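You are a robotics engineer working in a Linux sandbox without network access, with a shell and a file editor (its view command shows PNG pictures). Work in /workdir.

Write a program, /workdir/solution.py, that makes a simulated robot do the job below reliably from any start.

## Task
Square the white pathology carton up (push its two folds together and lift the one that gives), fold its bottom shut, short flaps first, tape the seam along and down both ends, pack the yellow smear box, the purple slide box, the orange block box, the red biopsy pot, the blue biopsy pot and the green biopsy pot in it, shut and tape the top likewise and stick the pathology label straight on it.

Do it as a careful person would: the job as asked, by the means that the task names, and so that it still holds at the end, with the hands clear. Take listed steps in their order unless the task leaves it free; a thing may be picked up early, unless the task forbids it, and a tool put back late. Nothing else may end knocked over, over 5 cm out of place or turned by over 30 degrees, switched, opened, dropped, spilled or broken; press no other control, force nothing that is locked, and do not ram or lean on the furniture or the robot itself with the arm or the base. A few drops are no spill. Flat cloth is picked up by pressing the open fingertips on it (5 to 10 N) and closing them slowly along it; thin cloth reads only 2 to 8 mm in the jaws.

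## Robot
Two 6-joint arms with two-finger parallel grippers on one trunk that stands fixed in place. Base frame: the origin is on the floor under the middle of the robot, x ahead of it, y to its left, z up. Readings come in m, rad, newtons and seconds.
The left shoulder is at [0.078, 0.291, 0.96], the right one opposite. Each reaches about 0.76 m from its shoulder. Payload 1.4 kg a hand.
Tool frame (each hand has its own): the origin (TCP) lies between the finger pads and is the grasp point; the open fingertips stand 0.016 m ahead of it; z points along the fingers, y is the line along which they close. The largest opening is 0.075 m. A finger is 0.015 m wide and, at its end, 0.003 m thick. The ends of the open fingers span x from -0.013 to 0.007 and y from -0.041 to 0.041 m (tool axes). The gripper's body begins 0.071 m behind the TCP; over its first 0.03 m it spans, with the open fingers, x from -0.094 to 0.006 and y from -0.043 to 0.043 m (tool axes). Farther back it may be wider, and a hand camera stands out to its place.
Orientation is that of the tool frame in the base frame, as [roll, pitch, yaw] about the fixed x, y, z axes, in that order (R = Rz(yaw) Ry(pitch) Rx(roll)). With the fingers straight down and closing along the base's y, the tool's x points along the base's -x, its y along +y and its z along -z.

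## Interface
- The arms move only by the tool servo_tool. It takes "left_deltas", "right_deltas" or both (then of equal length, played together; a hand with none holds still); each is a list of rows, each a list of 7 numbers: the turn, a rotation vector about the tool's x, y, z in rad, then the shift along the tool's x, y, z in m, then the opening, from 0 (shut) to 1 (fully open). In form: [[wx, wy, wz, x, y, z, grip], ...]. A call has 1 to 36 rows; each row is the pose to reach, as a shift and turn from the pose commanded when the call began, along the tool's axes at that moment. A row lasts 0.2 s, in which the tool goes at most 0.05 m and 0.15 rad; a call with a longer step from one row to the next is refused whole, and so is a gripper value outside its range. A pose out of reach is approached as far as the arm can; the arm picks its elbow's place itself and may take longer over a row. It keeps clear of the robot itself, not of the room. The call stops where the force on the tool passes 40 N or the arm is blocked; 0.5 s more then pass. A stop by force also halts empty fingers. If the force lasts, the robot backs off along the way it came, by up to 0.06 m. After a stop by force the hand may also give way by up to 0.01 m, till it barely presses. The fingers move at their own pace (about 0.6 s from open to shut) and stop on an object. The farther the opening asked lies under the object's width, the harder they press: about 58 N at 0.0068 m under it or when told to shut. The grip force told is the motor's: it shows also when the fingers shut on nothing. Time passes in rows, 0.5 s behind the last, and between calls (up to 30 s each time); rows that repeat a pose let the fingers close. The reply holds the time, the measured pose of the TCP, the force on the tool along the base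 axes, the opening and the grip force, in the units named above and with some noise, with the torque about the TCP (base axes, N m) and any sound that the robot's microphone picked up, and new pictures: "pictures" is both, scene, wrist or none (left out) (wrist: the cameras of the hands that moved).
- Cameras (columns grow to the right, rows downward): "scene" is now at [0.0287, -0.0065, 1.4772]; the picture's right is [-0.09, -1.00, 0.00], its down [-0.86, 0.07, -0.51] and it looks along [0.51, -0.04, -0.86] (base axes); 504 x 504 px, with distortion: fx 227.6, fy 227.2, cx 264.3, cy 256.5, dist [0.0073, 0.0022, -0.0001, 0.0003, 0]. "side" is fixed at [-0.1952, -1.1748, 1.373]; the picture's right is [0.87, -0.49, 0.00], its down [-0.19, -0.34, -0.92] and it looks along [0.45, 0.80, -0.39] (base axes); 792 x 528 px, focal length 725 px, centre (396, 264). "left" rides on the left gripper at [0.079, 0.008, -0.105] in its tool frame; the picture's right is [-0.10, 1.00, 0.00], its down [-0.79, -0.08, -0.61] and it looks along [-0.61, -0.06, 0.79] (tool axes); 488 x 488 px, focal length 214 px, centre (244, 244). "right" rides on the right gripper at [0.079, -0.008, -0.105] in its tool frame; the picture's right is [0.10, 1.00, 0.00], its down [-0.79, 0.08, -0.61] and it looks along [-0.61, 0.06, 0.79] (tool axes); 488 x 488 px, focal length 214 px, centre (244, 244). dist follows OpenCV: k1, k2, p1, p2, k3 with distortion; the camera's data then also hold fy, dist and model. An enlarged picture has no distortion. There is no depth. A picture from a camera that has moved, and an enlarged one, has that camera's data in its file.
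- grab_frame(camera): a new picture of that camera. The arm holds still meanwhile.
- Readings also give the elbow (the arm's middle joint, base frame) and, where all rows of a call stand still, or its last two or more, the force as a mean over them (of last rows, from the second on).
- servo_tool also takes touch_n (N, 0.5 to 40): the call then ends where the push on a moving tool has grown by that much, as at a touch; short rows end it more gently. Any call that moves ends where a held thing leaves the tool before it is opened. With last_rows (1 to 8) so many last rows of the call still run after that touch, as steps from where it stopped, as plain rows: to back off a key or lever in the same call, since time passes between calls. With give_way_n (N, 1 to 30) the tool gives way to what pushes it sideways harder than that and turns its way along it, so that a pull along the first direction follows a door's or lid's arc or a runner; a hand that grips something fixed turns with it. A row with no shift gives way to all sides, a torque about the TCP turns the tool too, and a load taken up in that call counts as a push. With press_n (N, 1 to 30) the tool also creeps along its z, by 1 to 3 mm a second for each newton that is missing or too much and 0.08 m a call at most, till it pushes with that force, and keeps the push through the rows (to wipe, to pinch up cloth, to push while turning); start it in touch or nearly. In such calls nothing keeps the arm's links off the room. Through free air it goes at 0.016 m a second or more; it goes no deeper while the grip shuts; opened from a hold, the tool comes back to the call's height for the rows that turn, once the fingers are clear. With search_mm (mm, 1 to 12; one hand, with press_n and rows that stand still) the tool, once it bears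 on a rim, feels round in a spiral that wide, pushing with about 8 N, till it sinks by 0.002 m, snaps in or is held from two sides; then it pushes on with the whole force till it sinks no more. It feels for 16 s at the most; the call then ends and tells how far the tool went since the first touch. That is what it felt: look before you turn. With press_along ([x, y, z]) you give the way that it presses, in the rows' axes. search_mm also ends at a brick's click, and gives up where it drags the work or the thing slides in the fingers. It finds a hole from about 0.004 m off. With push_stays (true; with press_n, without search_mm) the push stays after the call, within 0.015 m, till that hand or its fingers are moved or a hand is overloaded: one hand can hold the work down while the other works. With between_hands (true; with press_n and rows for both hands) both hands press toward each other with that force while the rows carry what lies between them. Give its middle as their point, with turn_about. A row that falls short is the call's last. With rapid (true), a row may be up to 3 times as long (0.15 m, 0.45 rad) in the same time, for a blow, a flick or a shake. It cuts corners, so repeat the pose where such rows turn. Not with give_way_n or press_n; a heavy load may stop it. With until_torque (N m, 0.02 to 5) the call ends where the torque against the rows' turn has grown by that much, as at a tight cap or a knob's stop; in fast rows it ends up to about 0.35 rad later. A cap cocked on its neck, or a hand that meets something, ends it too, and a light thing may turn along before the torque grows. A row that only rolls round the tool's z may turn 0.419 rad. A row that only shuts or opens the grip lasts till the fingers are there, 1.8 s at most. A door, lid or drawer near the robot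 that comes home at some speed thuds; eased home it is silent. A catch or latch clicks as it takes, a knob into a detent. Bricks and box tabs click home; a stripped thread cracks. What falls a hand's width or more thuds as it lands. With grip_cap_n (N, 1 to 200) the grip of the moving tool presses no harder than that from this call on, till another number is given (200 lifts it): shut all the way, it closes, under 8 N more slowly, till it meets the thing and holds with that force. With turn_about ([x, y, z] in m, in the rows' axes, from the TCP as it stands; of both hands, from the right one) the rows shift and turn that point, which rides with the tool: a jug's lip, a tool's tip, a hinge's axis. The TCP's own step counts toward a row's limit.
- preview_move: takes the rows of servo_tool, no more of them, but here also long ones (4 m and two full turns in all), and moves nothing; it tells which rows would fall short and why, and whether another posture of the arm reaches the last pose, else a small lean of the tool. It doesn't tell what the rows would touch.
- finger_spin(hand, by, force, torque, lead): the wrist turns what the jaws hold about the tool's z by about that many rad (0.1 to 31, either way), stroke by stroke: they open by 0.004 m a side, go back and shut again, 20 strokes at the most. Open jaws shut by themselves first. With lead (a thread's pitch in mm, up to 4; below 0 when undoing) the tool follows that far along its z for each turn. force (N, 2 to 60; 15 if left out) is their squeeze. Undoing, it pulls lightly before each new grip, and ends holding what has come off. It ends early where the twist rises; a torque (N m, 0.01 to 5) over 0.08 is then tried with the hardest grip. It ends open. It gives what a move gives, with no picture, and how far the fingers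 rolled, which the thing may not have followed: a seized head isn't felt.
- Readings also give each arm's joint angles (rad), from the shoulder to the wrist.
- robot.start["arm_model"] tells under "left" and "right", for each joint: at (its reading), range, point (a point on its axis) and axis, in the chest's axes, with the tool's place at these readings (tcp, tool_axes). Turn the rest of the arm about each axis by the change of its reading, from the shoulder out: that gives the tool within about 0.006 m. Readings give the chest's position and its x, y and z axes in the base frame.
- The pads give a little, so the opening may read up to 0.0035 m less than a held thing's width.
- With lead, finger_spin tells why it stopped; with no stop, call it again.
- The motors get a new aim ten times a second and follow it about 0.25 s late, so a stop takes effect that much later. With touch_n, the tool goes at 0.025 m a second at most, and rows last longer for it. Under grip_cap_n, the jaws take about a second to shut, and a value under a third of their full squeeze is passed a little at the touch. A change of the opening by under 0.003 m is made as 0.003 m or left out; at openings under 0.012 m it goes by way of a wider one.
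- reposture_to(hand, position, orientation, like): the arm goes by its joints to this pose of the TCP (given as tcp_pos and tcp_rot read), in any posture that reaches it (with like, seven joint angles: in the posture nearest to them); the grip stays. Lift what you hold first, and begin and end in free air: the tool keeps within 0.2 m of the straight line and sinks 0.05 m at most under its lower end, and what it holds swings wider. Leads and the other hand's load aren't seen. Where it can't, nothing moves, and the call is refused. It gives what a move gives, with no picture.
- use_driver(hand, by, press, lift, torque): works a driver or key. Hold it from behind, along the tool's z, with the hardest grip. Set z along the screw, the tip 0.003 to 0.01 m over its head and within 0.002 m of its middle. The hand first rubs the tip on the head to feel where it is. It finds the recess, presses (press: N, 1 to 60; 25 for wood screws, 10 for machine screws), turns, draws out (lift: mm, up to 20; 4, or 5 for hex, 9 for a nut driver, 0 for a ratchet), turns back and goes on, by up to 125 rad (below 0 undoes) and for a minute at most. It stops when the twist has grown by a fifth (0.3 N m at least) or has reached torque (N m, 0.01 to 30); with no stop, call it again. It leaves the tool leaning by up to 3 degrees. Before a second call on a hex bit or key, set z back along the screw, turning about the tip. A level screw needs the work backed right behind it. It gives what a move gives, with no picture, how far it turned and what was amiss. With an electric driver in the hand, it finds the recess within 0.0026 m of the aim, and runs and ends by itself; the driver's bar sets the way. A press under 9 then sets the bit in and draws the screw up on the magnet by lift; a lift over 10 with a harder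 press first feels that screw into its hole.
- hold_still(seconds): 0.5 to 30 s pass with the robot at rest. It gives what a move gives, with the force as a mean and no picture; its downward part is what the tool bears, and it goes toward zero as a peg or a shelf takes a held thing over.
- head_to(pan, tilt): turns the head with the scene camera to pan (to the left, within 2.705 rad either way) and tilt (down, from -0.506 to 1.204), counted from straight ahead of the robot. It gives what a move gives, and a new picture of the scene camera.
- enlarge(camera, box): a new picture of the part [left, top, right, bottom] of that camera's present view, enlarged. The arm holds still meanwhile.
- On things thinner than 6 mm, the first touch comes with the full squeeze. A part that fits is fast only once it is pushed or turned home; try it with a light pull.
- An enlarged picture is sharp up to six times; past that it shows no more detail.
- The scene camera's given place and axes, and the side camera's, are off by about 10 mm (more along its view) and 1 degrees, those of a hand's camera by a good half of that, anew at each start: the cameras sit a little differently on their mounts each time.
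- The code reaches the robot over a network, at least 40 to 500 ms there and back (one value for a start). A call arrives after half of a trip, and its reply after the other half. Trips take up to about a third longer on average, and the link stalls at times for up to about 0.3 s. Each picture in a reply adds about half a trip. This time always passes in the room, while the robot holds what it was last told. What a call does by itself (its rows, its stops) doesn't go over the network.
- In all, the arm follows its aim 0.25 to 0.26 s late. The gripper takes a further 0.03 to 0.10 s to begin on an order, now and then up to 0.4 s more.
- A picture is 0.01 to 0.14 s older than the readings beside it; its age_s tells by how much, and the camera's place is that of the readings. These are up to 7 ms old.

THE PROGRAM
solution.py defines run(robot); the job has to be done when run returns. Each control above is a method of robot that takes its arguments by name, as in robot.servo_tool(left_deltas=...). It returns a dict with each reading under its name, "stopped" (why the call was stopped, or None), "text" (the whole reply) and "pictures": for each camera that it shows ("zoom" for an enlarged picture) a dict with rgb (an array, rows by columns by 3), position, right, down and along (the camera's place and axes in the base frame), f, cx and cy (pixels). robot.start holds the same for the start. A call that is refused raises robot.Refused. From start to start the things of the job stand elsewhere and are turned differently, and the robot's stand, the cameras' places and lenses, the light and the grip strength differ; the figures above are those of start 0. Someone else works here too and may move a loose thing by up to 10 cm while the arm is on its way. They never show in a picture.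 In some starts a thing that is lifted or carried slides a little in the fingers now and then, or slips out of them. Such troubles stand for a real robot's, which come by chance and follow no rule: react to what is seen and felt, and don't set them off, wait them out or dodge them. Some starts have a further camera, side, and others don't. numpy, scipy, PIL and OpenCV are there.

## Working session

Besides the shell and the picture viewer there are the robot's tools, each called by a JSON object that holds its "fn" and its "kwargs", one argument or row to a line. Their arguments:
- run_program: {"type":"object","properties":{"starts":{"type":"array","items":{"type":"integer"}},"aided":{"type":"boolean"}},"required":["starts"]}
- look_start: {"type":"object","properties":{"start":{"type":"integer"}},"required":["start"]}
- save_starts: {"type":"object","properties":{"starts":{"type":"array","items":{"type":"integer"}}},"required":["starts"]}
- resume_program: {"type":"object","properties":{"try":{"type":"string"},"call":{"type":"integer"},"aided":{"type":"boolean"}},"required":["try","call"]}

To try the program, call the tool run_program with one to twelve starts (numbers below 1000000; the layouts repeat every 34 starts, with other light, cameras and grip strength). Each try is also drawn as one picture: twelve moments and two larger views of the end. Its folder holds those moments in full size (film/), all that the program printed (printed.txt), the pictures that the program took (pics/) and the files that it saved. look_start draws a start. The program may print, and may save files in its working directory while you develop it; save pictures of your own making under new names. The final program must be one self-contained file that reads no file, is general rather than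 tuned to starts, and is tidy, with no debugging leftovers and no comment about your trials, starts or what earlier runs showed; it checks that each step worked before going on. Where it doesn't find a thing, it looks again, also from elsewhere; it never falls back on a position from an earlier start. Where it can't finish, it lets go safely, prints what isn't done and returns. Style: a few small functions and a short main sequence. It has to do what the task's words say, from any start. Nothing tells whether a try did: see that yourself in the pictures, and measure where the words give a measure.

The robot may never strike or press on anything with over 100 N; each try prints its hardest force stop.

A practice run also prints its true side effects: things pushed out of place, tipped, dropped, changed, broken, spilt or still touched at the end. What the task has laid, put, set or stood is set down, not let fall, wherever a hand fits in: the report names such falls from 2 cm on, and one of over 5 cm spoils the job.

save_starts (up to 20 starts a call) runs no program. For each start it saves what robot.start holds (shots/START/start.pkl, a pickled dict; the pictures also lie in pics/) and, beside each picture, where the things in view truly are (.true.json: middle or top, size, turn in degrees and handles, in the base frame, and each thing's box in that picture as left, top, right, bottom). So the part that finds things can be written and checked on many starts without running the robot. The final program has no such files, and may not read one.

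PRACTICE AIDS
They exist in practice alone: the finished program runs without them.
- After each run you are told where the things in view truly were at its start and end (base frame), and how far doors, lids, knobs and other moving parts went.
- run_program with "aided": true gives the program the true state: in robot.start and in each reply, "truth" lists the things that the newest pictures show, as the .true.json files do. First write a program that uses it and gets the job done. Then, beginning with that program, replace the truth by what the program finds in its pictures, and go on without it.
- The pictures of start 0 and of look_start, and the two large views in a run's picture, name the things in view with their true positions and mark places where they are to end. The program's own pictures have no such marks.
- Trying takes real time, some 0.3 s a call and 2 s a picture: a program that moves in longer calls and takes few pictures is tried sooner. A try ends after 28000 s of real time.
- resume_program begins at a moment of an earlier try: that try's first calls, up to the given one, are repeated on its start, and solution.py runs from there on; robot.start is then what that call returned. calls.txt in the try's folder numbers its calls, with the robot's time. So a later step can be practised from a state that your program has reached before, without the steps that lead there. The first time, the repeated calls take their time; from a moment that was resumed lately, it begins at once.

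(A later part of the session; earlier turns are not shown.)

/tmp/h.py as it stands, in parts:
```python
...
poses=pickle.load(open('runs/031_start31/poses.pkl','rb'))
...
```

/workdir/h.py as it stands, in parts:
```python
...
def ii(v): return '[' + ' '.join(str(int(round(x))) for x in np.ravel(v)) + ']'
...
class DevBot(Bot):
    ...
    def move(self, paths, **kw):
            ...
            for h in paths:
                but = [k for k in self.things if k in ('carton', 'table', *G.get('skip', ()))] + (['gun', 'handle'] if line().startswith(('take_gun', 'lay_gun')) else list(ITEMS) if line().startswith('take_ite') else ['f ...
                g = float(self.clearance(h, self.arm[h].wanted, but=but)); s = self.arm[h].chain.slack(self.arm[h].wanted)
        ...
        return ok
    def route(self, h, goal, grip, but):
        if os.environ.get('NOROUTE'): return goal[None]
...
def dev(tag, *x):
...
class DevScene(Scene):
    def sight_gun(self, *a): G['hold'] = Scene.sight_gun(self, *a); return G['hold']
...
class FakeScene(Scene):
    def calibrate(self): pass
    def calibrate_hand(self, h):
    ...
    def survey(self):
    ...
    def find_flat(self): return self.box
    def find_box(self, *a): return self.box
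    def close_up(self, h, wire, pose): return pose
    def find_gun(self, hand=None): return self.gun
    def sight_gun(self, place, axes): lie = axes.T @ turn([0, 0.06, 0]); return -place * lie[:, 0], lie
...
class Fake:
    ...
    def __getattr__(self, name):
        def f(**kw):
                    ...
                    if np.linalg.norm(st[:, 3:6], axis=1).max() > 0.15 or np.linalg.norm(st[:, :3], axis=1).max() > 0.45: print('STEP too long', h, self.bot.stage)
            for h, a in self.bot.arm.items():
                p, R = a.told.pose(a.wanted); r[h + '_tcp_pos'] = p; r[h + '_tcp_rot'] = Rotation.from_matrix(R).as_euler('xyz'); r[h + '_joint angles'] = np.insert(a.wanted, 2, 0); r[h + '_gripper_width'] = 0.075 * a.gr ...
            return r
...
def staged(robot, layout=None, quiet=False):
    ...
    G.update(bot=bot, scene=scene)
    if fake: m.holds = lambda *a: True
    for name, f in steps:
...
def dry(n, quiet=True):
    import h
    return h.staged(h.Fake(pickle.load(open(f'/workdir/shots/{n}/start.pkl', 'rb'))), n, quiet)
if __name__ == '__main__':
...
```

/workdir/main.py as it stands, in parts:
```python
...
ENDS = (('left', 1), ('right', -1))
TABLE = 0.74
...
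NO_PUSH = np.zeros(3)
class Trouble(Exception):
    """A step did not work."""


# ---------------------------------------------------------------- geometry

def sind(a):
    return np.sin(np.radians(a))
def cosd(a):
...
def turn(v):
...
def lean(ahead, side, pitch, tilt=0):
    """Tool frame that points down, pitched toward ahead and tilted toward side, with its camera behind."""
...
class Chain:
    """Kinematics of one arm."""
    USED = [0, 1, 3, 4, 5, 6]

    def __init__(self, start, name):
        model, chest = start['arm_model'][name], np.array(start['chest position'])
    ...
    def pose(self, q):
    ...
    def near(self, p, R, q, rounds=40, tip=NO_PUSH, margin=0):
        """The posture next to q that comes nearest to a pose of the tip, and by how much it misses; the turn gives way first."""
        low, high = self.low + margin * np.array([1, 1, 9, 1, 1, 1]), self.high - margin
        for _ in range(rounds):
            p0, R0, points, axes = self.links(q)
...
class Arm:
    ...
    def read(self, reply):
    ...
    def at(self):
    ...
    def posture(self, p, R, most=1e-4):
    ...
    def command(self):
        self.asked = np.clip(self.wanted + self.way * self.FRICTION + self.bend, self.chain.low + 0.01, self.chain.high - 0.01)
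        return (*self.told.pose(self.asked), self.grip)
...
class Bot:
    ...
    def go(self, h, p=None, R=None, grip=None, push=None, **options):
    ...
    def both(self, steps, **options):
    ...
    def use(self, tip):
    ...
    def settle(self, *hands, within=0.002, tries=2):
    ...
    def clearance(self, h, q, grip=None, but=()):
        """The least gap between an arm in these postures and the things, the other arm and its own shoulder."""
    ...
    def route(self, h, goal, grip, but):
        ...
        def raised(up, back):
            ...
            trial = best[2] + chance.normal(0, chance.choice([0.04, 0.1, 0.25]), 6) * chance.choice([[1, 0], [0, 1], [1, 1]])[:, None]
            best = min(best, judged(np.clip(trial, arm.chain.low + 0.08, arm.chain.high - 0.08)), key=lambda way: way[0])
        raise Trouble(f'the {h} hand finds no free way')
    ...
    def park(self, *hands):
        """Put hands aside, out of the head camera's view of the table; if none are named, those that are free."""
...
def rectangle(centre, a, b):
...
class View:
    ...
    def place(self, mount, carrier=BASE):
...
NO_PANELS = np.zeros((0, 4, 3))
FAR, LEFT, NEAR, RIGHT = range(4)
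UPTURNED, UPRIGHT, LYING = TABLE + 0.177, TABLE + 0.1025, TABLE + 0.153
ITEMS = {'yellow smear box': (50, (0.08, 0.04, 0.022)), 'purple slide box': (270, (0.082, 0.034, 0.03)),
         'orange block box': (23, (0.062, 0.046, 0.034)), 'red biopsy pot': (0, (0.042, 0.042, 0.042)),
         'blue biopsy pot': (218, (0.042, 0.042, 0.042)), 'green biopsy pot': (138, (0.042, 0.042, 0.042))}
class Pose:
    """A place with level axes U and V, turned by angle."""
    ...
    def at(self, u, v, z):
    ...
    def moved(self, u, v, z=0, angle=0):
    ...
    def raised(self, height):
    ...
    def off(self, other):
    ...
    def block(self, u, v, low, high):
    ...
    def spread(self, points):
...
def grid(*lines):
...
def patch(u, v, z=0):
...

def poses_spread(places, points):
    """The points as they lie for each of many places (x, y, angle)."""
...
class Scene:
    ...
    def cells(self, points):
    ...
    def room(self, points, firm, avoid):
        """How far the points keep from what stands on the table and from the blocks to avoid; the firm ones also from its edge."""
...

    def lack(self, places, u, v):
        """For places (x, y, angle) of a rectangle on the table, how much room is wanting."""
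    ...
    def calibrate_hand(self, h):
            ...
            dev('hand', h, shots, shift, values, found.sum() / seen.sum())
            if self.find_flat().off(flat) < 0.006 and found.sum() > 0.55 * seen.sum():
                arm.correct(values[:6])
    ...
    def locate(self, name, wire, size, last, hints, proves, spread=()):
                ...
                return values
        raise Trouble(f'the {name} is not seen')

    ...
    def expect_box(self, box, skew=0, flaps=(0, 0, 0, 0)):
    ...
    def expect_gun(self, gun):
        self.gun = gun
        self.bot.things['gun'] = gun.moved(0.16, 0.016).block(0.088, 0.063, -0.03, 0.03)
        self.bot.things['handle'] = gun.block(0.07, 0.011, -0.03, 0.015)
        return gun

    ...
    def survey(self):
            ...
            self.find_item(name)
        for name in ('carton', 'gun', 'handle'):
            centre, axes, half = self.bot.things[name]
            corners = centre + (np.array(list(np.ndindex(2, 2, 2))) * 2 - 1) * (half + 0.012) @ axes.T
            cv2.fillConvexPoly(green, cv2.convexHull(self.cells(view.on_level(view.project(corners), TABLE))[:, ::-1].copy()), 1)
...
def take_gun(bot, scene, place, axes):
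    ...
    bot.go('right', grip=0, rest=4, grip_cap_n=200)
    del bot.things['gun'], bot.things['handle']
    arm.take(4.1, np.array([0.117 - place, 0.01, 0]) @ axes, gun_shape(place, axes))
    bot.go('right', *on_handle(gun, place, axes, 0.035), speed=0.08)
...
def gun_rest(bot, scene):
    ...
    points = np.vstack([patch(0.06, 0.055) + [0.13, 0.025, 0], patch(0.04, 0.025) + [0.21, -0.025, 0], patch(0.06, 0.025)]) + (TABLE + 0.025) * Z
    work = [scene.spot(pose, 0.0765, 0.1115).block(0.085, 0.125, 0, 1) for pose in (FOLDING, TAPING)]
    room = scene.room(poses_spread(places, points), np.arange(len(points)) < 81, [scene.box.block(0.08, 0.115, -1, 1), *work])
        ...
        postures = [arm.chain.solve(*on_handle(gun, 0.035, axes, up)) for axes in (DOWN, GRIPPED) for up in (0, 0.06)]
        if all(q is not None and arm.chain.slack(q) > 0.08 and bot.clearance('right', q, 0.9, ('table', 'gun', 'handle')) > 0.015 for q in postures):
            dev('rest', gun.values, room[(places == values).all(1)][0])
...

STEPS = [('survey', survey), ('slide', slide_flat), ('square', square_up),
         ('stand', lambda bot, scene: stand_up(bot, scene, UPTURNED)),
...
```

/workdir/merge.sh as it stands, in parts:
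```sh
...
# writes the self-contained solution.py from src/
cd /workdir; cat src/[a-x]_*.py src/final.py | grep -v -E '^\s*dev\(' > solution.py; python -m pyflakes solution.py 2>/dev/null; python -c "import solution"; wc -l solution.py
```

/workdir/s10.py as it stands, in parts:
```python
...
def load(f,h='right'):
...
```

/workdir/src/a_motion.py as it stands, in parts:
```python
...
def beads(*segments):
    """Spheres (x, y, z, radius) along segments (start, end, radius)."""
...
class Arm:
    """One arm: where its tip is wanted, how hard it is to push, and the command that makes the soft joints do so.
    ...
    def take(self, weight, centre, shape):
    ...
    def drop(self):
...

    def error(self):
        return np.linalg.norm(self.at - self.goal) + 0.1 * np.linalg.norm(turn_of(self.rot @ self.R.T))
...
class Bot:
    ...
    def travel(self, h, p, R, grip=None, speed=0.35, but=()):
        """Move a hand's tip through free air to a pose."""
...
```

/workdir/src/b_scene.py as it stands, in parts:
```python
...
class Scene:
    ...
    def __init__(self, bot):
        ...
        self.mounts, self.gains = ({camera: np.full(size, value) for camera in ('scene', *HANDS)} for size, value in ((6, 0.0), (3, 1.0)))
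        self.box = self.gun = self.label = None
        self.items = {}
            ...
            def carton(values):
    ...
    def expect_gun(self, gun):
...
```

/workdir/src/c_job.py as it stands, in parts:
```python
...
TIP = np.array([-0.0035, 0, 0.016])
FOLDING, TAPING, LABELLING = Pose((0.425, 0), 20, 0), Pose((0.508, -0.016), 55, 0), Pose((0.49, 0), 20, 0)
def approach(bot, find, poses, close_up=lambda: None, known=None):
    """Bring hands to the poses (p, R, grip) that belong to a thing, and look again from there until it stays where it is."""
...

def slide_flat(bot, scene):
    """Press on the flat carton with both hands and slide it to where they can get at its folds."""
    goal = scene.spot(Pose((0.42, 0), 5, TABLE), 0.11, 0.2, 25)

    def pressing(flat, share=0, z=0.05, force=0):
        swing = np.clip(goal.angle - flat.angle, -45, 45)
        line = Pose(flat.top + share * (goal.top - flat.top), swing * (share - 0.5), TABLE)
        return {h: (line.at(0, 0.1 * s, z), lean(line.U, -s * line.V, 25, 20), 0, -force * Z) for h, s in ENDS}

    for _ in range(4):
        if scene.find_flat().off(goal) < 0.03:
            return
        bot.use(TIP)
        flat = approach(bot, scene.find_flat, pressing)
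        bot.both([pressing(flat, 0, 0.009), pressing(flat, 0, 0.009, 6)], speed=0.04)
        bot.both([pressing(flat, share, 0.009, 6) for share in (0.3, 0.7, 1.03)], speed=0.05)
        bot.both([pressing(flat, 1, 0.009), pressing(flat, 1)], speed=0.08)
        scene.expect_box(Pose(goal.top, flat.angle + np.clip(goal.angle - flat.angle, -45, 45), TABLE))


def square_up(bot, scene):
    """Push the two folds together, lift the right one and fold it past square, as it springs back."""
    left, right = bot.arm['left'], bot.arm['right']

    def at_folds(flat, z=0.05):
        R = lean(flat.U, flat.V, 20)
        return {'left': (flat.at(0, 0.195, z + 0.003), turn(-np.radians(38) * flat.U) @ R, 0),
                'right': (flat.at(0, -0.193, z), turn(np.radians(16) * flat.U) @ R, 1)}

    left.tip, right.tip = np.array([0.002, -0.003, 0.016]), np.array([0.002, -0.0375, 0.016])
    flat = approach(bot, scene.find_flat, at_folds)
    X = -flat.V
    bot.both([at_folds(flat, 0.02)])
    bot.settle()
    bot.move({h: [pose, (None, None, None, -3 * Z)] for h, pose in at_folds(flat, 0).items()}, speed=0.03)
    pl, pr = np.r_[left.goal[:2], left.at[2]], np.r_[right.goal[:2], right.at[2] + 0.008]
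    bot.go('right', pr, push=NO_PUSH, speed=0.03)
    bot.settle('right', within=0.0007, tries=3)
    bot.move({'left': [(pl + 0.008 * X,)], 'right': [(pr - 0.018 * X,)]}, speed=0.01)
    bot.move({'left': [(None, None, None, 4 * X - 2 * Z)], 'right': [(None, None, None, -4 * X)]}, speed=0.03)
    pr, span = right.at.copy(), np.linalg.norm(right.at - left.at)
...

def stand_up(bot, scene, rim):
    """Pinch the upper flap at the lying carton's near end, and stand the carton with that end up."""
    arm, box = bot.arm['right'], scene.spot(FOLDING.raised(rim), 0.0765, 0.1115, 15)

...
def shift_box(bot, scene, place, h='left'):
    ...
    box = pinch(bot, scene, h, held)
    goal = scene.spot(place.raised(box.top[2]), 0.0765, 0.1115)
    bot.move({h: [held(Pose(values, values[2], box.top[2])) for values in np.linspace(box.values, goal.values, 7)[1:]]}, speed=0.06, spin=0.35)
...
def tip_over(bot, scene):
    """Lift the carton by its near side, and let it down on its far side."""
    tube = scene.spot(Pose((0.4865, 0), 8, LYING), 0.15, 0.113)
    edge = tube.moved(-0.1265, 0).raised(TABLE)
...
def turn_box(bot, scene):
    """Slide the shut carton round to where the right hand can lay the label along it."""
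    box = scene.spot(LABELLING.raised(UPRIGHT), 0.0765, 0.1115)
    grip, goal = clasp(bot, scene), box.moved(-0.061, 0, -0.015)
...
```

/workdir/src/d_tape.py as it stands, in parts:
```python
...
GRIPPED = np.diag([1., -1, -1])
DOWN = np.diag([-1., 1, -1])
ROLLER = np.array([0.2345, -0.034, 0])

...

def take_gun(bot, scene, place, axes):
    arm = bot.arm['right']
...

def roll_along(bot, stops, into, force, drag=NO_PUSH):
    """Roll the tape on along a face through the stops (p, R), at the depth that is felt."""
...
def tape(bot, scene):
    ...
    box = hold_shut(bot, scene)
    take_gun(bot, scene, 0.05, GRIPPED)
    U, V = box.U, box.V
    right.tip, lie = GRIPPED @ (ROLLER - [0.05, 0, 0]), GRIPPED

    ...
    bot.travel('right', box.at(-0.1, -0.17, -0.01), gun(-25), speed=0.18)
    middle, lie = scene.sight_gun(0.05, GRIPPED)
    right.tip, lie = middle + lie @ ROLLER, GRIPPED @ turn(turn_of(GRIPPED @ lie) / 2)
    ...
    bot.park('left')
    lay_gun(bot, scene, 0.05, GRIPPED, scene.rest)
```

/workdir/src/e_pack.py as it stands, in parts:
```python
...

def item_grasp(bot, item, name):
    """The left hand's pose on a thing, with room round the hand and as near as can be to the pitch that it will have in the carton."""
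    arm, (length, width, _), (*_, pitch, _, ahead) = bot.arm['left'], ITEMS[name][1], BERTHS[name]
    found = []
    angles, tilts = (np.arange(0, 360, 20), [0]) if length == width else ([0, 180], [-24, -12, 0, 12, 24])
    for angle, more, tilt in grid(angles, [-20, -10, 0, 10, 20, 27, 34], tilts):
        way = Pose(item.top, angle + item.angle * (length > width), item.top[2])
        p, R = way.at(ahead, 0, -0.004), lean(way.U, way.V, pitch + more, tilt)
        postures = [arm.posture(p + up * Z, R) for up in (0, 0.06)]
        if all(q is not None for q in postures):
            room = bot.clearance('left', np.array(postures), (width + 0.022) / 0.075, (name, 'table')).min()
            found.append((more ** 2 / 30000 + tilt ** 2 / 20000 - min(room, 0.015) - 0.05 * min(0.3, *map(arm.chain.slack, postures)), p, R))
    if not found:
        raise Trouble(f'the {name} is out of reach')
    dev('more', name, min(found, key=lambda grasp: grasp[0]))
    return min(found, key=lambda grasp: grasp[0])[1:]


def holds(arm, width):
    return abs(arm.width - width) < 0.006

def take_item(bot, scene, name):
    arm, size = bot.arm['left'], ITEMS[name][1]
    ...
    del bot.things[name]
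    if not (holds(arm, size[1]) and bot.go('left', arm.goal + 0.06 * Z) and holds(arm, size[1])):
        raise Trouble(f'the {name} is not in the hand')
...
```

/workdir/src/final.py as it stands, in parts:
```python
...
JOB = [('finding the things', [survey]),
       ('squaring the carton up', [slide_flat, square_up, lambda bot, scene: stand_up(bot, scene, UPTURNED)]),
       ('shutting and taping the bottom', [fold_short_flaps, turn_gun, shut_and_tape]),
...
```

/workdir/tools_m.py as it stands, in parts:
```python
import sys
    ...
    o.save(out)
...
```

```bash
cd /workdir && grep square runs/105_start12/trace.txt | sed 's/ q\[[^]]*\]\[[^]]*\]//g' | cut -c1-150 | sed -n 6,16p; echo; tail -7 runs/105_start5/trace.txt | cut -c1-200; echo;  grep slide runs/105_start26/trace.txt | cut -c1-220; python tools_m.py v/a.png 4 0.62 runs/105_start0/p01[789]*.png runs/105_start0/p020*.png runs/105_start12/p01[789]*.png runs/105_start12/p020*.png runs/105_start5/p02[0123]*.png
```

```text
116 square square_u:1091 l[434 255 794]e[2 0 1]F[0 0 0]w0 r[444 -133 790]e[1 0 0]F[0 0 0]w75 
117 square square_u:1091 l[432 255 793]e[0 0 0]F[0 0 0]w0 
118 square square_u:1093 l[426 254 761]e[-5 -1 -2]F[0 0 0]w0 r[439 -135 757]e[-4 -2 -3]F[0 0 0]w75 
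119 square square_u:1094 l[434 255 763]e[3 0 0]F[0 0 0]w0 r[446 -131 760]e[3 2 0]F[0 0 0]w75 
120 square square_u:1094 l[432 255 763]e[0 0 0]F[0 0 0]w0 r[445 -134 760]e[2 -1 0]F[0 0 0]w75 
121 square square_u:1095 l[431 256 744]e[0 2 1]F[0 0 -3]w0 r[442 -135 741]e[-1 -2 1]F[0 0 -3]w75 
122 square square_u:1097 r[441 -135 742]e[-2 -2 -6]F[0 0 0]w75 
123 square square_u:1098 r[441 -133 748]e[-2 0 -1]F[0 0 0]w75 
124 square square_u:1098 r[442 -134 747]e[-1 -1 -1]F[0 0 0]w75 
125 square square_u:1098 r[443 -132 749]e[0 1 0]F[0 0 0]w75 
126 square square_u:1099 l[432 254 744]e[0 7 0]F[0 0 -3]w0 r[447 -114 758]e[5 1 9]F[0 0 0]w75 

167 square square_u:1123 l[418 317 780]e[-2 2 -5]F[0 0 0]w0 q[-37 59 203 32 85 -7][-1 2 -1 1 -1 -1] 
168 square square_u:1125 l[252 569 979]e[-1 -1 -5]F[0 0 0]w0 q[-95 17 156 117 157 1][0 2 -1 1 0 0] 
169 square square_u:1126 r[433 149 870]e[-5 7 2]F[0 0 -10]w75 q[90 121 30 108 162 90][1 5 -10 4 -1 3] 
171 square square_u:1128 r[433 161 853]e[0 -20 19]F[0 0 -8]w75 q[93 128 24 106 168 92][-1 3 -16 17 3 0] 
172 square square_u:1128 r[433 161 853]e[0 -20 19]F[0 0 -8]w75 q[93 128 24 106 168 92][-1 3 -16 17 3 0] 
174 square square_u:1130 r[455 153 904]e[8 99 16]F[0 0 -2]w75 q[88 129 3 114 163 86][12 64 -125 56 7 10] 
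176 square square_u:1132 r[455 153 904]e[3 149 -34]F[0 0 0]w75 q[88 129 3 114 162 86][22 83 -137 54 13 18] 

101 slide slide_fl:1074 l[389 176 791]e[-2 0 1]F[0 0 0]w0 q[16 37 220 20 115 -3][0 -1 0 2 1 -1] 
102 slide slide_fl:1074 r[312 -20 791]e[-6 -9 1]F[0 0 0]w0 q[90 32 226 14 190 132][0 -2 0 6 0 0] 
105 slide slide_fl:1074 l[388 175 790]e[-3 0 0]F[0 0 0]w0 q[16 37 221 19 115 -3][0 -1 1 0 0 0] 
106 slide slide_fl:1074 r[315 -16 792]e[-2 -5 2]F[0 0 0]w0 q[90 32 226 12 190 133][0 -2 0 4 0 0] 
107 slide slide_fl:1074 l[391 176 790]e[0 0 0]F[0 0 0]w0 q[16 37 220 19 115 -2][0 0 0 0 0 1] r[315 -16 792]e[-2 -6 2]F[0 0 0]w0 q[90 32 226 12 190 133][0 -2 0 4 0 0] 
108 slide slide_fl:1074 r[314 -16 792]e[-2 -6 2]F[0 0 0]w0 q[90 32 226 12 190 133][0 -2 0 4 0 0] 
109 slide slide_fl:1074 l[392 174 791]e[1 -1 1]F[0 0 0]w0 q[16 37 220 18 115 -3][0 0 0 0 0 0] r[314 -17 792]e[-2 -6 2]F[0 0 0]w0 q[90 32 226 12 190 133][0 -2 0 4 0 0] 
110 slide slide_fl:1075 l[390 174 784]e[0 -1 35]F[0 0 -6]w0 q[16 39 222 16 115 -4][0 -12 -2 13 0 -1] r[314 -17 792]e[-3 -6 43]F[0 0 -6]w0 q[90 32 226 12 190 133][0 -15 -3 21 0 0] 
111 slide slide_fl:1076 l[353 175 775]e[-9 2 26]F[0 0 -6]w0 q[33 21 255 -12 158 82][-1 -13 -2 19 -3 -1] r[441 -13 801]e[0 -1 52]F[0 0 -6]w0 q[53 62 176 24 133 37][0 -13 0 11 1 5] 
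112 slide slide_fl:1077 l[378 166 834]e[15 -7 44]F[0 0 0]w0 q[32 4 247 1 155 79][-1 -13 -5 10 -4 -1] r[452 -4 856]e[15 9 66]F[0 0 0]w0 q[53 52 172 30 133 40][-1 -13 -4 7 -1 5] 
121 slide slide_fl:1074 l[356 175 785]e[-7 2 -5]F[0 0 0]w0 q[33 17 254 -8 159 82][0 1 1 1 0 1] 
122 slide slide_fl:1074 l[391 174 792]e[0 -1 2]F[0 0 0]w0 q[16 36 221 18 115 -2][0 -1 1 -1 0 1] 
```

View /workdir/v/a.png

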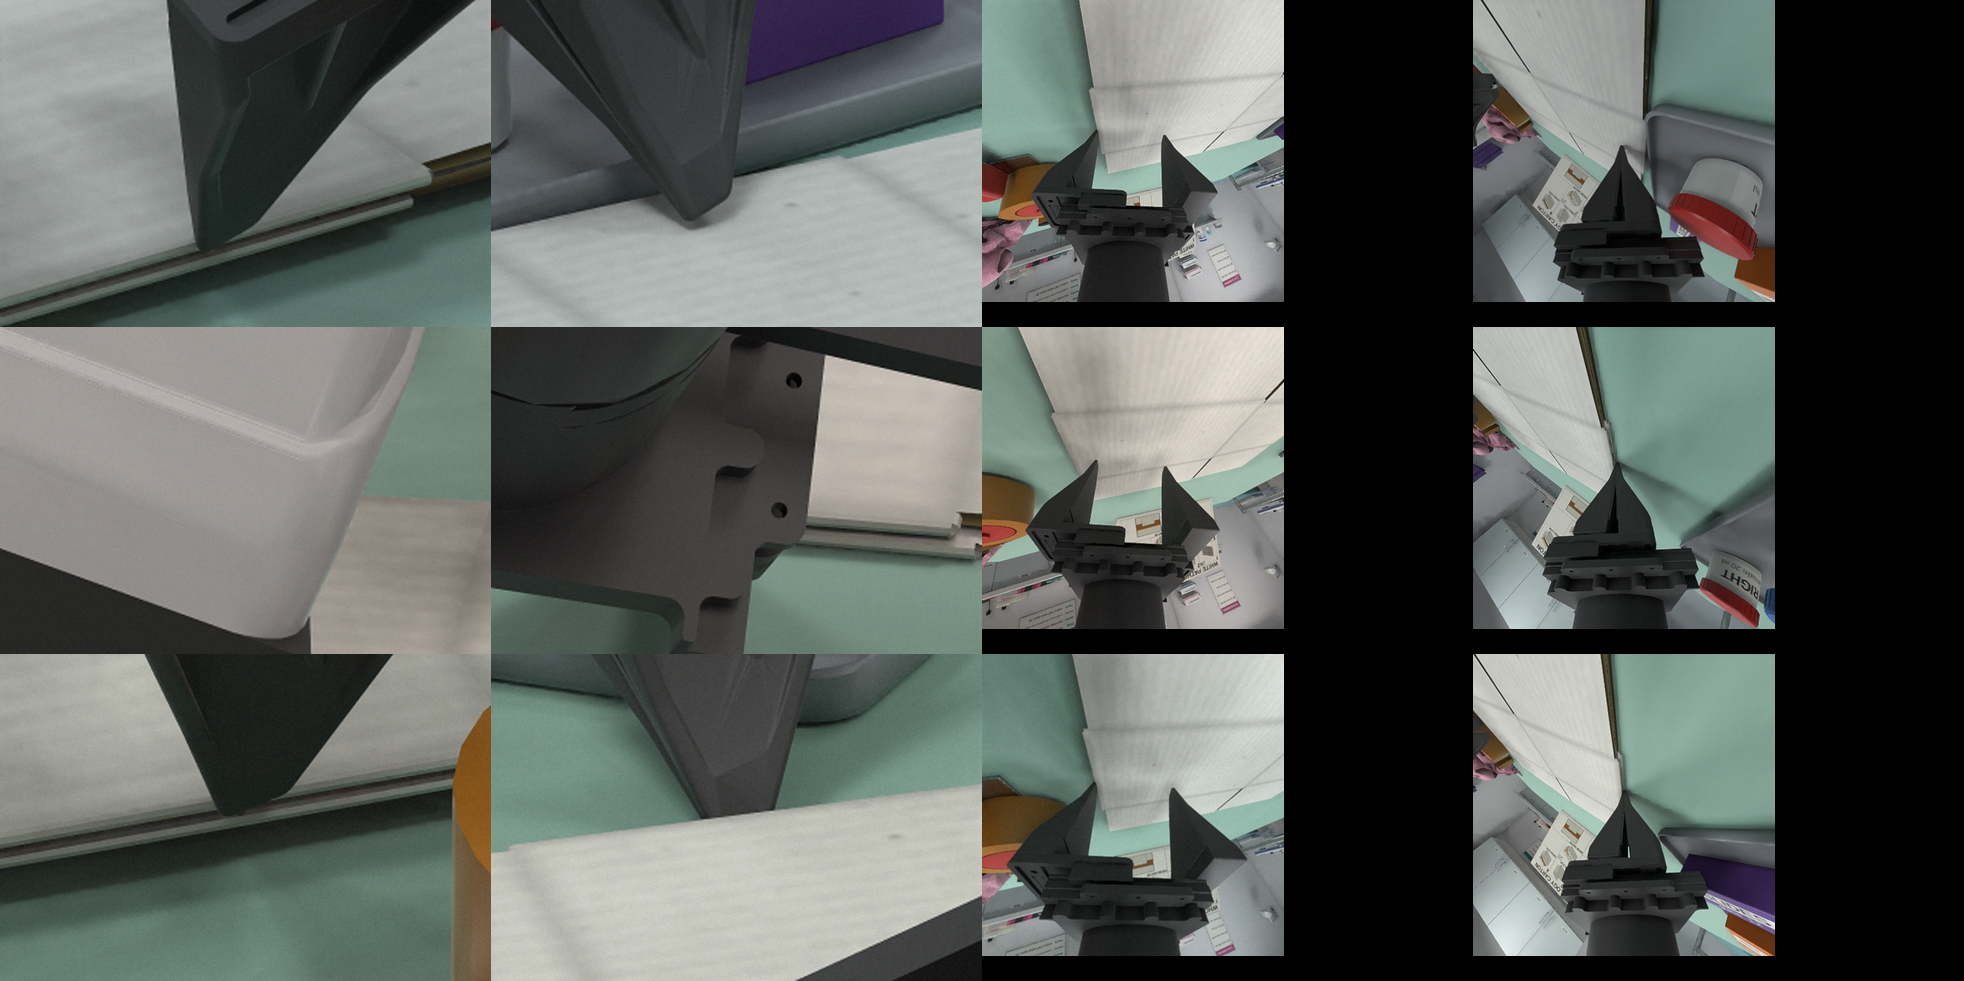

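```bash
cd /workdir && python - <<'Q'
def sub(p, *pairs):
    s=open(p).read()
    for a,b in pairs:
        assert a in s, (p,a)
        s=s.replace(a,b)
    open(p,'w').write(s)
open('ed.py','w').write('''def sub(p, *pairs):
    p='/workdir/'+p; s=open(p).read()
    for a,b in pairs:
        assert a in s, (p,a)
        s=s.replace(a,b)
    open(p,'w').write(s)
def between(p, a, b, new):
    p='/workdir/'+p; s=open(p).read(); i=s.index(a); j=s.index(b,i+1) if b else len(s)
    open(p,'w').write(s[:i]+new+s[j:])
''')
from ed import *
sub('src/a_motion.py',
 ("        low, high = self.low + margin * np.array([1, 1, 9, 1, 1, 1]), self.high - margin\n","        low, high = self.low + margin * self.SHY, self.high - margin\n"),
 ("    USED = [0, 1, 3, 4, 5, 6]\n","    USED = [0, 1, 3, 4, 5, 6]\n    SHY = np.array([1, 1, 14, 1, 1, 1])  # A straight elbow does not bend again.\n"),
 ("self.chain.low + 0.01, self.chain.high - 0.01)","self.chain.low + 0.028 * Chain.SHY, self.chain.high - 0.01)"),
 ("np.clip(trial, arm.chain.low + 0.08, arm.chain.high - 0.08)","np.clip(trial, arm.chain.low + 0.05 * Chain.SHY, arm.chain.high - 0.08)"),
 ("    def route(self, h, goal, grip, but):","""    def fits(self, h, poses, gap=0.01, grip=None, but=()):
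        \"\"\"Whether a hand can be at all these poses with room round it.\"\"\"
        postures = [self.arm[h].posture(*pose[:2], 0.002) for pose in poses]
        return all(q is not None for q in postures) and self.clearance(h, np.array(postures), grip, ('table', *but)).min() > gap

    def route(self, h, goal, grip, but):"""))
between('src/b_scene.py',"    def lack(self","    def calibrate(self)",'''    def lack(self, places, points):
        """For places (x, y, angle) of a thing that covers these points of the table, how much room is wanting."""
        gun = [self.bot.things[name] for name in GUN if name in self.bot.things]
        firm = np.abs(points[:, 1]) < 0.6 * points[:, 1].max()
        return (0.035 - self.room(poses_spread(places, points + (TABLE + 0.025) * Z), firm, gun)).clip(0)

    def spot(self, wanted, points=STANDING, swing=0, weight=8):
        """The pose next to the wanted one that has room for a thing."""
        line = np.arange(-0.15, 0.151, 0.01)
        offsets = grid(line, line, np.arange(-swing, swing + 1, 5))
        cost = 12 * ((offsets * [1.3, 1, 0.0025]) ** 2).sum(1) + weight * self.lack(wanted.values + offsets, points)
        values = wanted.values + offsets[cost.argmin()]
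        return Pose(values, values[2], wanted.top[2])

''')
sub('src/b_scene.py',
 ("def poses_spread(","STANDING = patch(0.0765, 0.1115)\n\n\ndef poses_spread("),
 ("FAR, LEFT, NEAR, RIGHT = range(4)\n","FAR, LEFT, NEAR, RIGHT = range(4)\nGUN = {'roll': (0.128, 0.026, 0.052, 0.052, 0.03), 'nose': (0.2, -0.024, 0.048, 0.024, 0.03), 'handle': (0.005, 0, 0.07, 0.011, 0.015)}\n"),
 ("""        self.bot.things['gun'] = gun.moved(0.16, 0.016).block(0.088, 0.063, -0.03, 0.03)
        self.bot.things['handle'] = gun.block(0.07, 0.011, -0.03, 0.015)
""","""        for name, (u, v, length, width, top) in GUN.items():
            self.bot.things[name] = gun.moved(u, v).block(length, width, -0.03, top)
"""),
 ("for name in ('carton', 'gun', 'handle'):","for name in ('carton', *GUN):"),
 ("(half + 0.012)","(half + (0.006 if name == 'carton' else 0.016))"),
 ("found.sum() > 0.55 * seen.sum()","found.sum() > 0.42 * seen.sum()"))
sub('src/d_tape.py',("    del bot.things['gun'], bot.things['handle']\n","    for name in GUN:\n        del bot.things[name]\n"),
 ("scene.spot(pose, 0.0765, 0.1115)","scene.spot(pose)"),("('table', 'gun', 'handle')","('table', *GUN)"))
sub('h.py',("['gun', 'handle'] if","list(GUN) if"))
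sub('src/c_job.py',("scene.spot(FOLDING.raised(rim), 0.0765, 0.1115, 15)","scene.spot(FOLDING.raised(rim), swing=15)"),
 ("scene.spot(place.raised(box.top[2]), 0.0765, 0.1115)","scene.spot(place.raised(box.top[2]))"),
 ("LYING), 0.15, 0.113)","LYING), patch(0.15, 0.113))"),("scene.spot(LABELLING.raised(UPRIGHT), 0.0765, 0.1115)","scene.spot(LABELLING.raised(UPRIGHT))"))
between('src/c_job.py',"def slide_flat","def stand_up",'''def slide_flat(bot, scene):
    """Press on the flat carton with both hands and slide it to where they can get at its folds."""
    needs = np.vstack([patch(0.1, 0.16), grid([-0.015, 0.015], [0.198, -0.208], [0])])
    goal = scene.spot(Pose((0.42, 0), 5, TABLE), needs, 30, 16)

    def pressing(flat, share=0, z=0.05, force=0):
        swing = np.clip(goal.angle - flat.angle, -45, 45)
        start, line = (Pose(flat.top + t * (goal.top - flat.top), swing * (t - 0.5), TABLE) for t in (0, share))
        pitches = {s: np.interp(start.at(0, 0.1 * s, 0)[0], [0.3, 0.38, 0.52, 0.62], [3, 25, 25, 40]) for _, s in ENDS}
        return {h: (line.at(0, 0.1 * s, z), lean(line.U, -s * line.V, pitches[s], 20), 0, -force * Z) for h, s in ENDS}

    for _ in range(5):
        flat = scene.find_flat()
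        if flat.off(goal) < 0.035 and np.diff(scene.lack(np.array([goal.values, flat.values]), needs)) < 0.006:
            return
        bot.use(TIP)
        flat = approach(bot, scene.find_flat, pressing, known=flat)
        beyond = 1 + 0.005 / flat.off(goal)
        bot.both([pressing(flat, 0, 0.009), pressing(flat, 0, 0.009, 6)], speed=0.04)
        bot.both([pressing(flat, share, 0.009, 6) for share in (0.3, 0.7, beyond)], speed=0.05)
        bot.both([pressing(flat, beyond, 0.009), pressing(flat, beyond)], speed=0.08)
        scene.expect_box(Pose(goal.top, flat.angle + np.clip(goal.angle - flat.angle, -45, 45), TABLE))


def touch_folds(bot, scene, height):
    """Set the left fingertips on the table against one fold, and a right fingertip against the other, so high over the table."""
    left, right = bot.arm['left'], bot.arm['right']

    def at_folds(flat, z=0.05):
        R = lean(flat.U, flat.V, 20)
        return {'left': (flat.at(0, 0.197, z + 0.003), turn(-np.radians(38) * flat.U) @ R, 0),
                'right': (flat.at(0, -0.198, z), turn(np.radians(16) * flat.U) @ R, 1)}

    left.tip, right.tip = np.array([0.002, -0.003, 0.016]), np.array([0.002, -0.0375, 0.016])
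    flat = approach(bot, scene.find_flat, at_folds)
    bot.both([at_folds(flat, 0.02)])
    bot.settle()
    bot.move({h: [pose, (None, None, None, -3 * Z)] for h, pose in at_folds(flat, 0).items()}, speed=0.03)
    pl, pr = np.r_[left.goal[:2], left.at[2]], np.r_[right.goal[:2], right.at[2] + height]
    for inward in (0.001, 0.005, 0.01, 0.016):
        bot.go('right', pr + inward * flat.V, push=NO_PUSH, speed=0.02)
        for _ in range(2):
            if abs(right.at[2] - pr[2]) > 0.001:
                bot.settle('right', within=0, tries=1)
    bot.go('left', pl - 0.012 * flat.V, speed=0.015)
    bot.move({'left': [(None, None, None, -4 * flat.V - 2 * Z)], 'right': [(None, None, None, 4 * flat.V)]}, speed=0.03)
    dev('say', 'touch', np.linalg.norm(right.at - left.at), right.at[2] - pr[2], left.at[2] - pl[2])
    dev('peek', 'touchR', right.at, 0.08, 'side')
    return flat


def open_up(bot, scene, height, most):
    """Push the two folds together, lift the right one and fold it past square, as it springs back."""
    left, right = bot.arm['left'], bot.arm['right']
    flat = touch_folds(bot, scene, height)
    X, pr, span = -flat.V, right.at.copy(), np.linalg.norm(right.at - left.at)

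    def shrunk():
        return span - np.linalg.norm(right.at - left.at)

    def fold(a, along, down):
        return pr + 0.15 * ((cosd(a) - 1) * X + sind(a) * Z) - 0.012 * Z, None, None, -along * X - down * Z

    def gives():
        for force in range(8, most + 1, 4):
            up = min(0.025, (force - 4) * 0.003)
            along = force * (X + up / 0.37 * Z)
            bot.move({'left': [(None, None, None, along - 2 * Z)], 'right': [(pr + up * Z, None, None, -along)]}, speed=0.03)
            dev('say', 'squeeze', force, shrunk(), right.at[2] - pr[2])
            if shrunk() > 0.012 + 0.0008 * force:
                return False
        dev('squeezed')
        bot.move({'left': [(None, None, None, 4 * X - 3 * Z)], 'right': [fold(20, 4, 0)]}, speed=0.03)
        bot.move({'left': [(None, None, None, 3 * X - 3 * Z)], 'right': [fold(a, 3, 0) for a in range(20, 56, 5)]}, speed=0.06)
        dev('say', 'half', shrunk())
        return shrunk() > 0.02

    if abs(span - 0.369) > 0.016 or not gives():
        bot.move({h: [(arm.at, None, None, NO_PUSH)] for h, arm in bot.arm.items()})
        bot.go('right', pr + 0.012 * X + 0.01 * Z, speed=0.06)
        bot.move({h: [(arm.goal + 0.05 * Z,)] for h, arm in bot.arm.items()})
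        return False
    bot.move({'left': [(None, None, None, 2 * X - 3 * Z)], 'right': [fold(a, 2, (a - 55) / 5) for a in range(55, 96, 5)]}, speed=0.06)
    bot.go('right', *fold(98, 0.5, 10))
    dev('square')
    bot.move({'left': [(None, None, None, NO_PUSH), (left.goal - 0.03 * X + 0.04 * Z,)]})
    scene.expect_box(flat.moved(0, 0.075).raised(LYING))
    bot.park('left')
    bot.move({'right': [fold(a, 0, 10) for a in range(100, 121, 5)]}, speed=0.06)
    bot.move({'right': [fold(a, 0, 8) for a in range(125, 141, 5)]}, speed=0.06, rest=30)
    dev('overfolded')
    bot.move({'right': [fold(a, 0, 2) for a in range(140, 84, -5)]}, speed=0.08)
    bot.move({'right': [(fold(a, 0, 0)[0] + way, None, None, NO_PUSH) for a, way in ((85, 0.005 * Z), (75, 0.012 * Z), (85, 0.05 * (X + Z)))]}, speed=0.05)
    bot.park()
    dev('left')
    return True


def square_up(bot, scene):
    for height, force in ((0.0075, 24), (0.006, 28), (0.009, 28), (0.0075, 28), (0.005, 28), (0.009, 28)):
        slide_flat(bot, scene)
        flat = scene.box
        try:
            if open_up(bot, scene, height, force):
                return scene.find_box()
        except Unseen:
            scene.expect_box(flat)
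    raise Trouble('the carton does not open')


''')
sub('src/a_motion.py',("""    \"\"\"A step did not work.\"\"\"
""","""    \"\"\"A step did not work.\"\"\"


class Unseen(Trouble):
    \"\"\"A thing is not seen, or not as it should be.\"\"\"
"""))
sub('src/b_scene.py',("raise Trouble(f'the {name} is not seen')","raise Unseen(f'the {name} is not seen')"))
sub('src/z_main.py',("('slide', slide_flat), ",""))
sub('src/final.py',("[slide_flat, square_up,","[square_up,"))
Q
cat >> h.py <<'Q'
Q
python - <<'Q'
from ed import *
sub('h.py',("            for h, a in self.bot.arm.items():\n                p, R = a.told.pose(a.wanted);","            for h, a in self.bot.arm.items():\n                p, R = a.told.pose(a.wanted);"))
Q
cat > t21.py <<'Q'
import sys, h, pickle, numpy as np, cv2
from main import *
tiles=[]
for n in map(int,sys.argv[1:]):
    st=pickle.load(open(f'shots/{n}/start.pkl','rb')); bot=h.DevBot(h.Fake(st)); sc=h.FakeScene(bot); sc.layout=n; sc.survey()
    img=np.where((sc.inside>0)[...,None],np.where((sc.free>0)[...,None],[200,230,200],[90,90,90]),255).astype(np.uint8)
    def poly(p,u,v,c,du=0,dv=0): cv2.polylines(img,[sc.cells(p.spread(rectangle((du,dv,0),(u,0,0),(0,v,0))))[:,::-1].copy()],True,c,1)
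    needs = np.vstack([patch(0.1, 0.16), grid([-0.015, 0.015], [0.198, -0.208], [0])]); g=sc.spot(Pose((0.42, 0), 5, TABLE), needs, 30, 16)
    poly(sc.box,.127,.185,(0,0,0)); poly(g,.127,.185,(255,0,0)); poly(g,.015,.24,(255,0,0))
    for k,(u,v,a,b,_) in GUN.items(): poly(sc.gun,a,b,(0,0,255),u,v)
    for k,p in sc.items.items(): poly(p,ITEMS[k][1][0]/2,ITEMS[k][1][1]/2,(0,200,255))
    img=np.ascontiguousarray(img[::-1,::-1][40:,40:-40]); cv2.putText(img,f'{n} {h.ii(g.values*[100,100,1])} {sc.lack(g.values[None],needs)[0]:.3f}',(5,180),0,0.45,(0,0,0)); tiles.append(img)
while len(tiles)%5: tiles.append(tiles[0]*0)
cv2.imwrite('v/a.png',np.vstack([np.hstack(tiles[i:i+5]) for i in range(0,len(tiles),5)]))
Q
./build.sh; python t21.py 0 1 2 3 4 5 6 7 8 9 12 22 23 26 28 29 30 31 32 33
```

```text
(no output)
```

View /workdir/v/a.png

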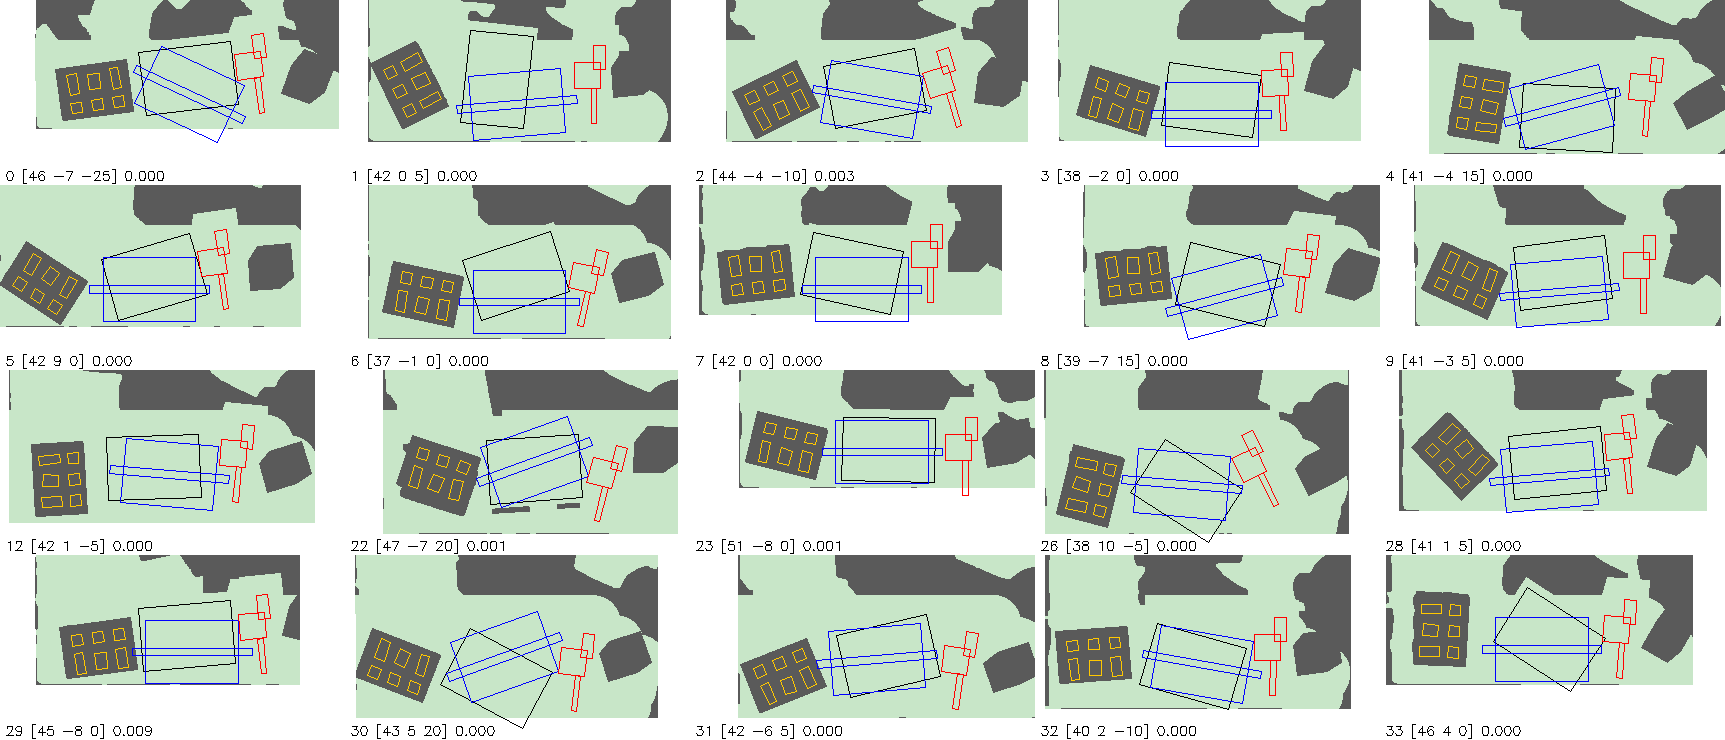

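```bash
cd /workdir && python - <<'Q'
from ed import *
sub('src/b_scene.py',("firm = np.abs(points[:, 1]) < 0.6 * points[:, 1].max()","firm = (np.abs(points[:, 1]) < 0.5 * points[:, 1].max()) | (np.abs(points[:, 0]) < 0.04)"))
sub('src/c_job.py',("grid([-0.015, 0.015], [0.198, -0.208], [0])","grid([-0.03, 0.015], [0.198, -0.208], [0])"))
between('src/a_motion.py',"    def fits(self","    def route(self",'''    def leeway(self, h, poses, grip=None, but=()):
        """The least gap round a hand at these poses, less a little where it can hardly reach them; -1 where it cannot."""
        arm = self.arm[h]
        postures = [arm.posture(*pose[:2]) for pose in poses]
        if any(q is None for q in postures):
            return -1
        return min(0.015, self.clearance(h, np.array(postures), grip, ('table', *but)).min()) - 0.05 * max(0, 0.3 - min(map(arm.chain.slack, postures)))

''')
between('src/e_pack.py',"def item_grasp","def holds",'''def item_grasp(bot, item, name):
    """The left hand's pose on a thing, with room round the hand and as near as can be to the pitch that it will have in the carton."""
    (length, width, _), (*_, pitch, _, ahead) = ITEMS[name][1], BERTHS[name]
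    angles, tilts = (np.arange(0, 360, 20), [0]) if length == width else ([0, 180], [-24, -12, 0, 12, 24])
    best = -0.1, None
    for angle, more, tilt in sorted(grid(angles, [-20, -10, 0, 10, 20, 27, 34], tilts), key=lambda way: np.hypot(*way[1:])):
        way, cost = Pose(item.top, angle + item.angle * (length > width), item.top[2]), (more ** 2 + tilt ** 2) / 30000
        p, R = way.at(ahead, 0, -0.004), lean(way.U, way.V, pitch + more, tilt)
        if 0.015 - cost > best[0]:
            best = max(best, (bot.leeway('left', [(p, R), (p + 0.06 * Z, R)], (width + 0.022) / 0.075, [name]) - cost, p, R), key=lambda grasp: grasp[0])
    if best[1] is None:
        raise Trouble(f'the {name} is out of reach')
    dev('more', name, best)
    return best[1:]


''')
between('src/e_pack.py',"def holds","def take_item","")
sub('src/e_pack.py',("holds(arm, size[1])","arm.holds(size[1])"),("holds(arm, width)","arm.holds(width)"))
sub('src/a_motion.py',("    def error(self):","    def holds(self, width):\n        return abs(self.width - width) < 0.006\n\n    def error(self):"))
sub('h.py',("m.holds = lambda *a: True","m.Arm.holds = lambda *a: True"))
between('src/d_tape.py',"def take_gun","def roll_along",'''def handle_leeway(bot, place, axes, *guns):
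    return bot.leeway('right', [on_handle(gun, place, axes, up) for gun in guns for up in (0, 0.05)], 0.9, GUN)


def carrying(bot, *guns):
    """The hold (place, axes) from behind the handle with which the hand best reaches the gun at these poses."""
    holds = {pitch: (0.03, lean(*np.eye(3)[:2], pitch)) for pitch in (0, 15, -15, 30, -30, 42)}
    return holds[max(holds, key=lambda pitch: handle_leeway(bot, *holds[pitch], *guns) - abs(pitch) / 4000)]


def take_gun(bot, scene, hold):
    """Lift the gun by its handle; hold gives the hold for the gun's pose."""
    arm = bot.arm['right']
    arm.tip = np.zeros(3)
    for _ in range(3):
        gun = approach(bot, scene.find_gun, lambda gun: {'right': (*on_handle(gun, *hold(gun), 0.05), 0.9)},
                       lambda: scene.close_up('right', gun_wire, scene.gun))
        scene.hold = place, axes = hold(gun)
        bot.go('right', *on_handle(gun, place, axes), speed=0.06)
        bot.settle('right')
        bot.go('right', grip=0, rest=4, grip_cap_n=200)
        if arm.holds(0.022):
            arm.take(4.1, np.array([0.117 - place, 0.01, 0]) @ axes, gun_shape(place, axes))
            if bot.go('right', *on_handle(gun, place, axes, 0.035), speed=0.08) and arm.holds(0.022):
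                for name in GUN:
                    del bot.things[name]
                return
        arm.drop()
        bot.move({'right': [(None, None, 0.9), (None,), on_handle(gun, place, axes, 0.06)]})
    raise Trouble('the tape gun does not stay in the hand')


def lay_gun(bot, scene, gun):
    arm = bot.arm['right']
    arm.tip = np.zeros(3)
    p, R = on_handle(gun, *scene.hold)
    bot.travel('right', p + 0.035 * Z, R, speed=0.15)
    bot.settle('right')
    bot.go('right', p + 0.003 * Z, speed=0.05)
    arm.drop()
    bot.move({'right': [(p,), (p,), (p, R, 0.8), (p,), (p,), (p + 0.06 * Z,)]})
    scene.expect_gun(gun)


def gun_rest(bot, scene):
    """A free place where the hand can lay the gun down and take it the other way round."""
    arm = bot.arm['right']
    radius, facing, roll = grid(np.arange(0.24, 0.45, 0.02), np.arange(-90, 50, 3), [-104, -90, -76, 76, 90, 104]).T
    places = np.column_stack([arm.chain.points[0, :2] + radius[:, None] * np.column_stack([cosd(facing), sind(facing)]), facing + roll])
    points = np.vstack([patch(0.06, 0.055) + [0.13, 0.025, 0], patch(0.04, 0.025) + [0.21, -0.025, 0], patch(0.06, 0.025)]) + (TABLE + 0.025) * Z
    work = [scene.spot(pose).block(0.085, 0.125, 0, 1) for pose in (FOLDING, TAPING)]
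    room = scene.room(poses_spread(places, points), np.arange(len(points)) < 81, [scene.box.block(0.08, 0.115, -1, 1), *work])
    cost = 10 * (0.045 - room).clip(0) + 0.2 * np.linalg.norm(places[:, :2] - scene.home.top[:2], axis=1)
    cargo, arm.cargo = arm.cargo, beads()
    for values in places[cost.argsort()[:400]]:
        gun = Pose(values, values[2], TABLE + 0.029)
        if all(handle_leeway(bot, *hold, gun) > 0.003 for hold in (TAPING_HOLD, scene.hold)):
            dev('rest', gun.values, room[(places == values).all(1)][0])
            arm.cargo = cargo
            return gun
    raise Trouble('there is no room to turn the tape gun')


def turn_gun(bot, scene):
    """Lay the gun so that the hand can take it the other way round, which the wrist needs for taping."""
    take_gun(bot, scene, lambda gun: carrying(bot, gun))
    scene.home = scene.home if scene.rest else scene.gun
    scene.rest = gun_rest(bot, scene)
    lay_gun(bot, scene, scene.rest)


def fetch_gun(bot, scene):
    def hold(gun):
        if handle_leeway(bot, *TAPING_HOLD, gun) < -0.012:
            raise Unseen('the tape gun does not lie ready')
        return TAPING_HOLD

    try:
        take_gun(bot, scene, hold)
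    except Unseen:
        turn_gun(bot, scene)
        take_gun(bot, scene, hold)


def return_gun(bot, scene):
    """Put the gun back where it lay when it was first taken."""
    for _ in range(3):
        take_gun(bot, scene, lambda gun: carrying(bot, gun, scene.home))
        lay_gun(bot, scene, scene.home)
        bot.park()
        if scene.find_gun().off(scene.home) < 0.045:
            return
    raise Trouble('the tape gun is not back in its place')


''')
sub('src/d_tape.py',("DOWN = np.diag([-1., 1, -1])\n","TAPING_HOLD = 0.05, GRIPPED\n"),("    take_gun(bot, scene, 0.05, GRIPPED)\n","    fetch_gun(bot, scene)\n"),
 ("lay_gun(bot, scene, 0.05, GRIPPED, scene.rest)","lay_gun(bot, scene, scene.rest)"),("scene.sight_gun(0.05, GRIPPED)","scene.sight_gun(*TAPING_HOLD)"),
 ("GRIPPED @ (ROLLER - [0.05, 0, 0])","GRIPPED @ (ROLLER - [TAPING_HOLD[0], 0, 0])"))
sub('src/b_scene.py',("self.box = self.gun = self.label = None","self.box = self.gun = self.label = self.rest = self.hold = None"))
Q
time NOROUTE=1 CUT=300 TAIL=40 G=-0.008 S=0 ./go.sh "" rub "all" all
```

```text
19 | peel bend=64@
20 | stand dev=5@rstand_up:1215 | peel bend=56@
21 | pack more yel=13@
23 | stand dev=10@rstand_up:1215 | shift dev=7@lpinch:1281 | stand2 dev=3@rstand_up:1215 | pack dev=8@lput_item:1664
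26 | stand dev=6@rstand_up:1208
29 | stand dev=4@rstand_up:1215
31 | pack more ora=-20@
33 | pack more pur=-26@ | peel bend=72@
real	2m34.030s
user	4m23.189s
sys	0m4.636s
```

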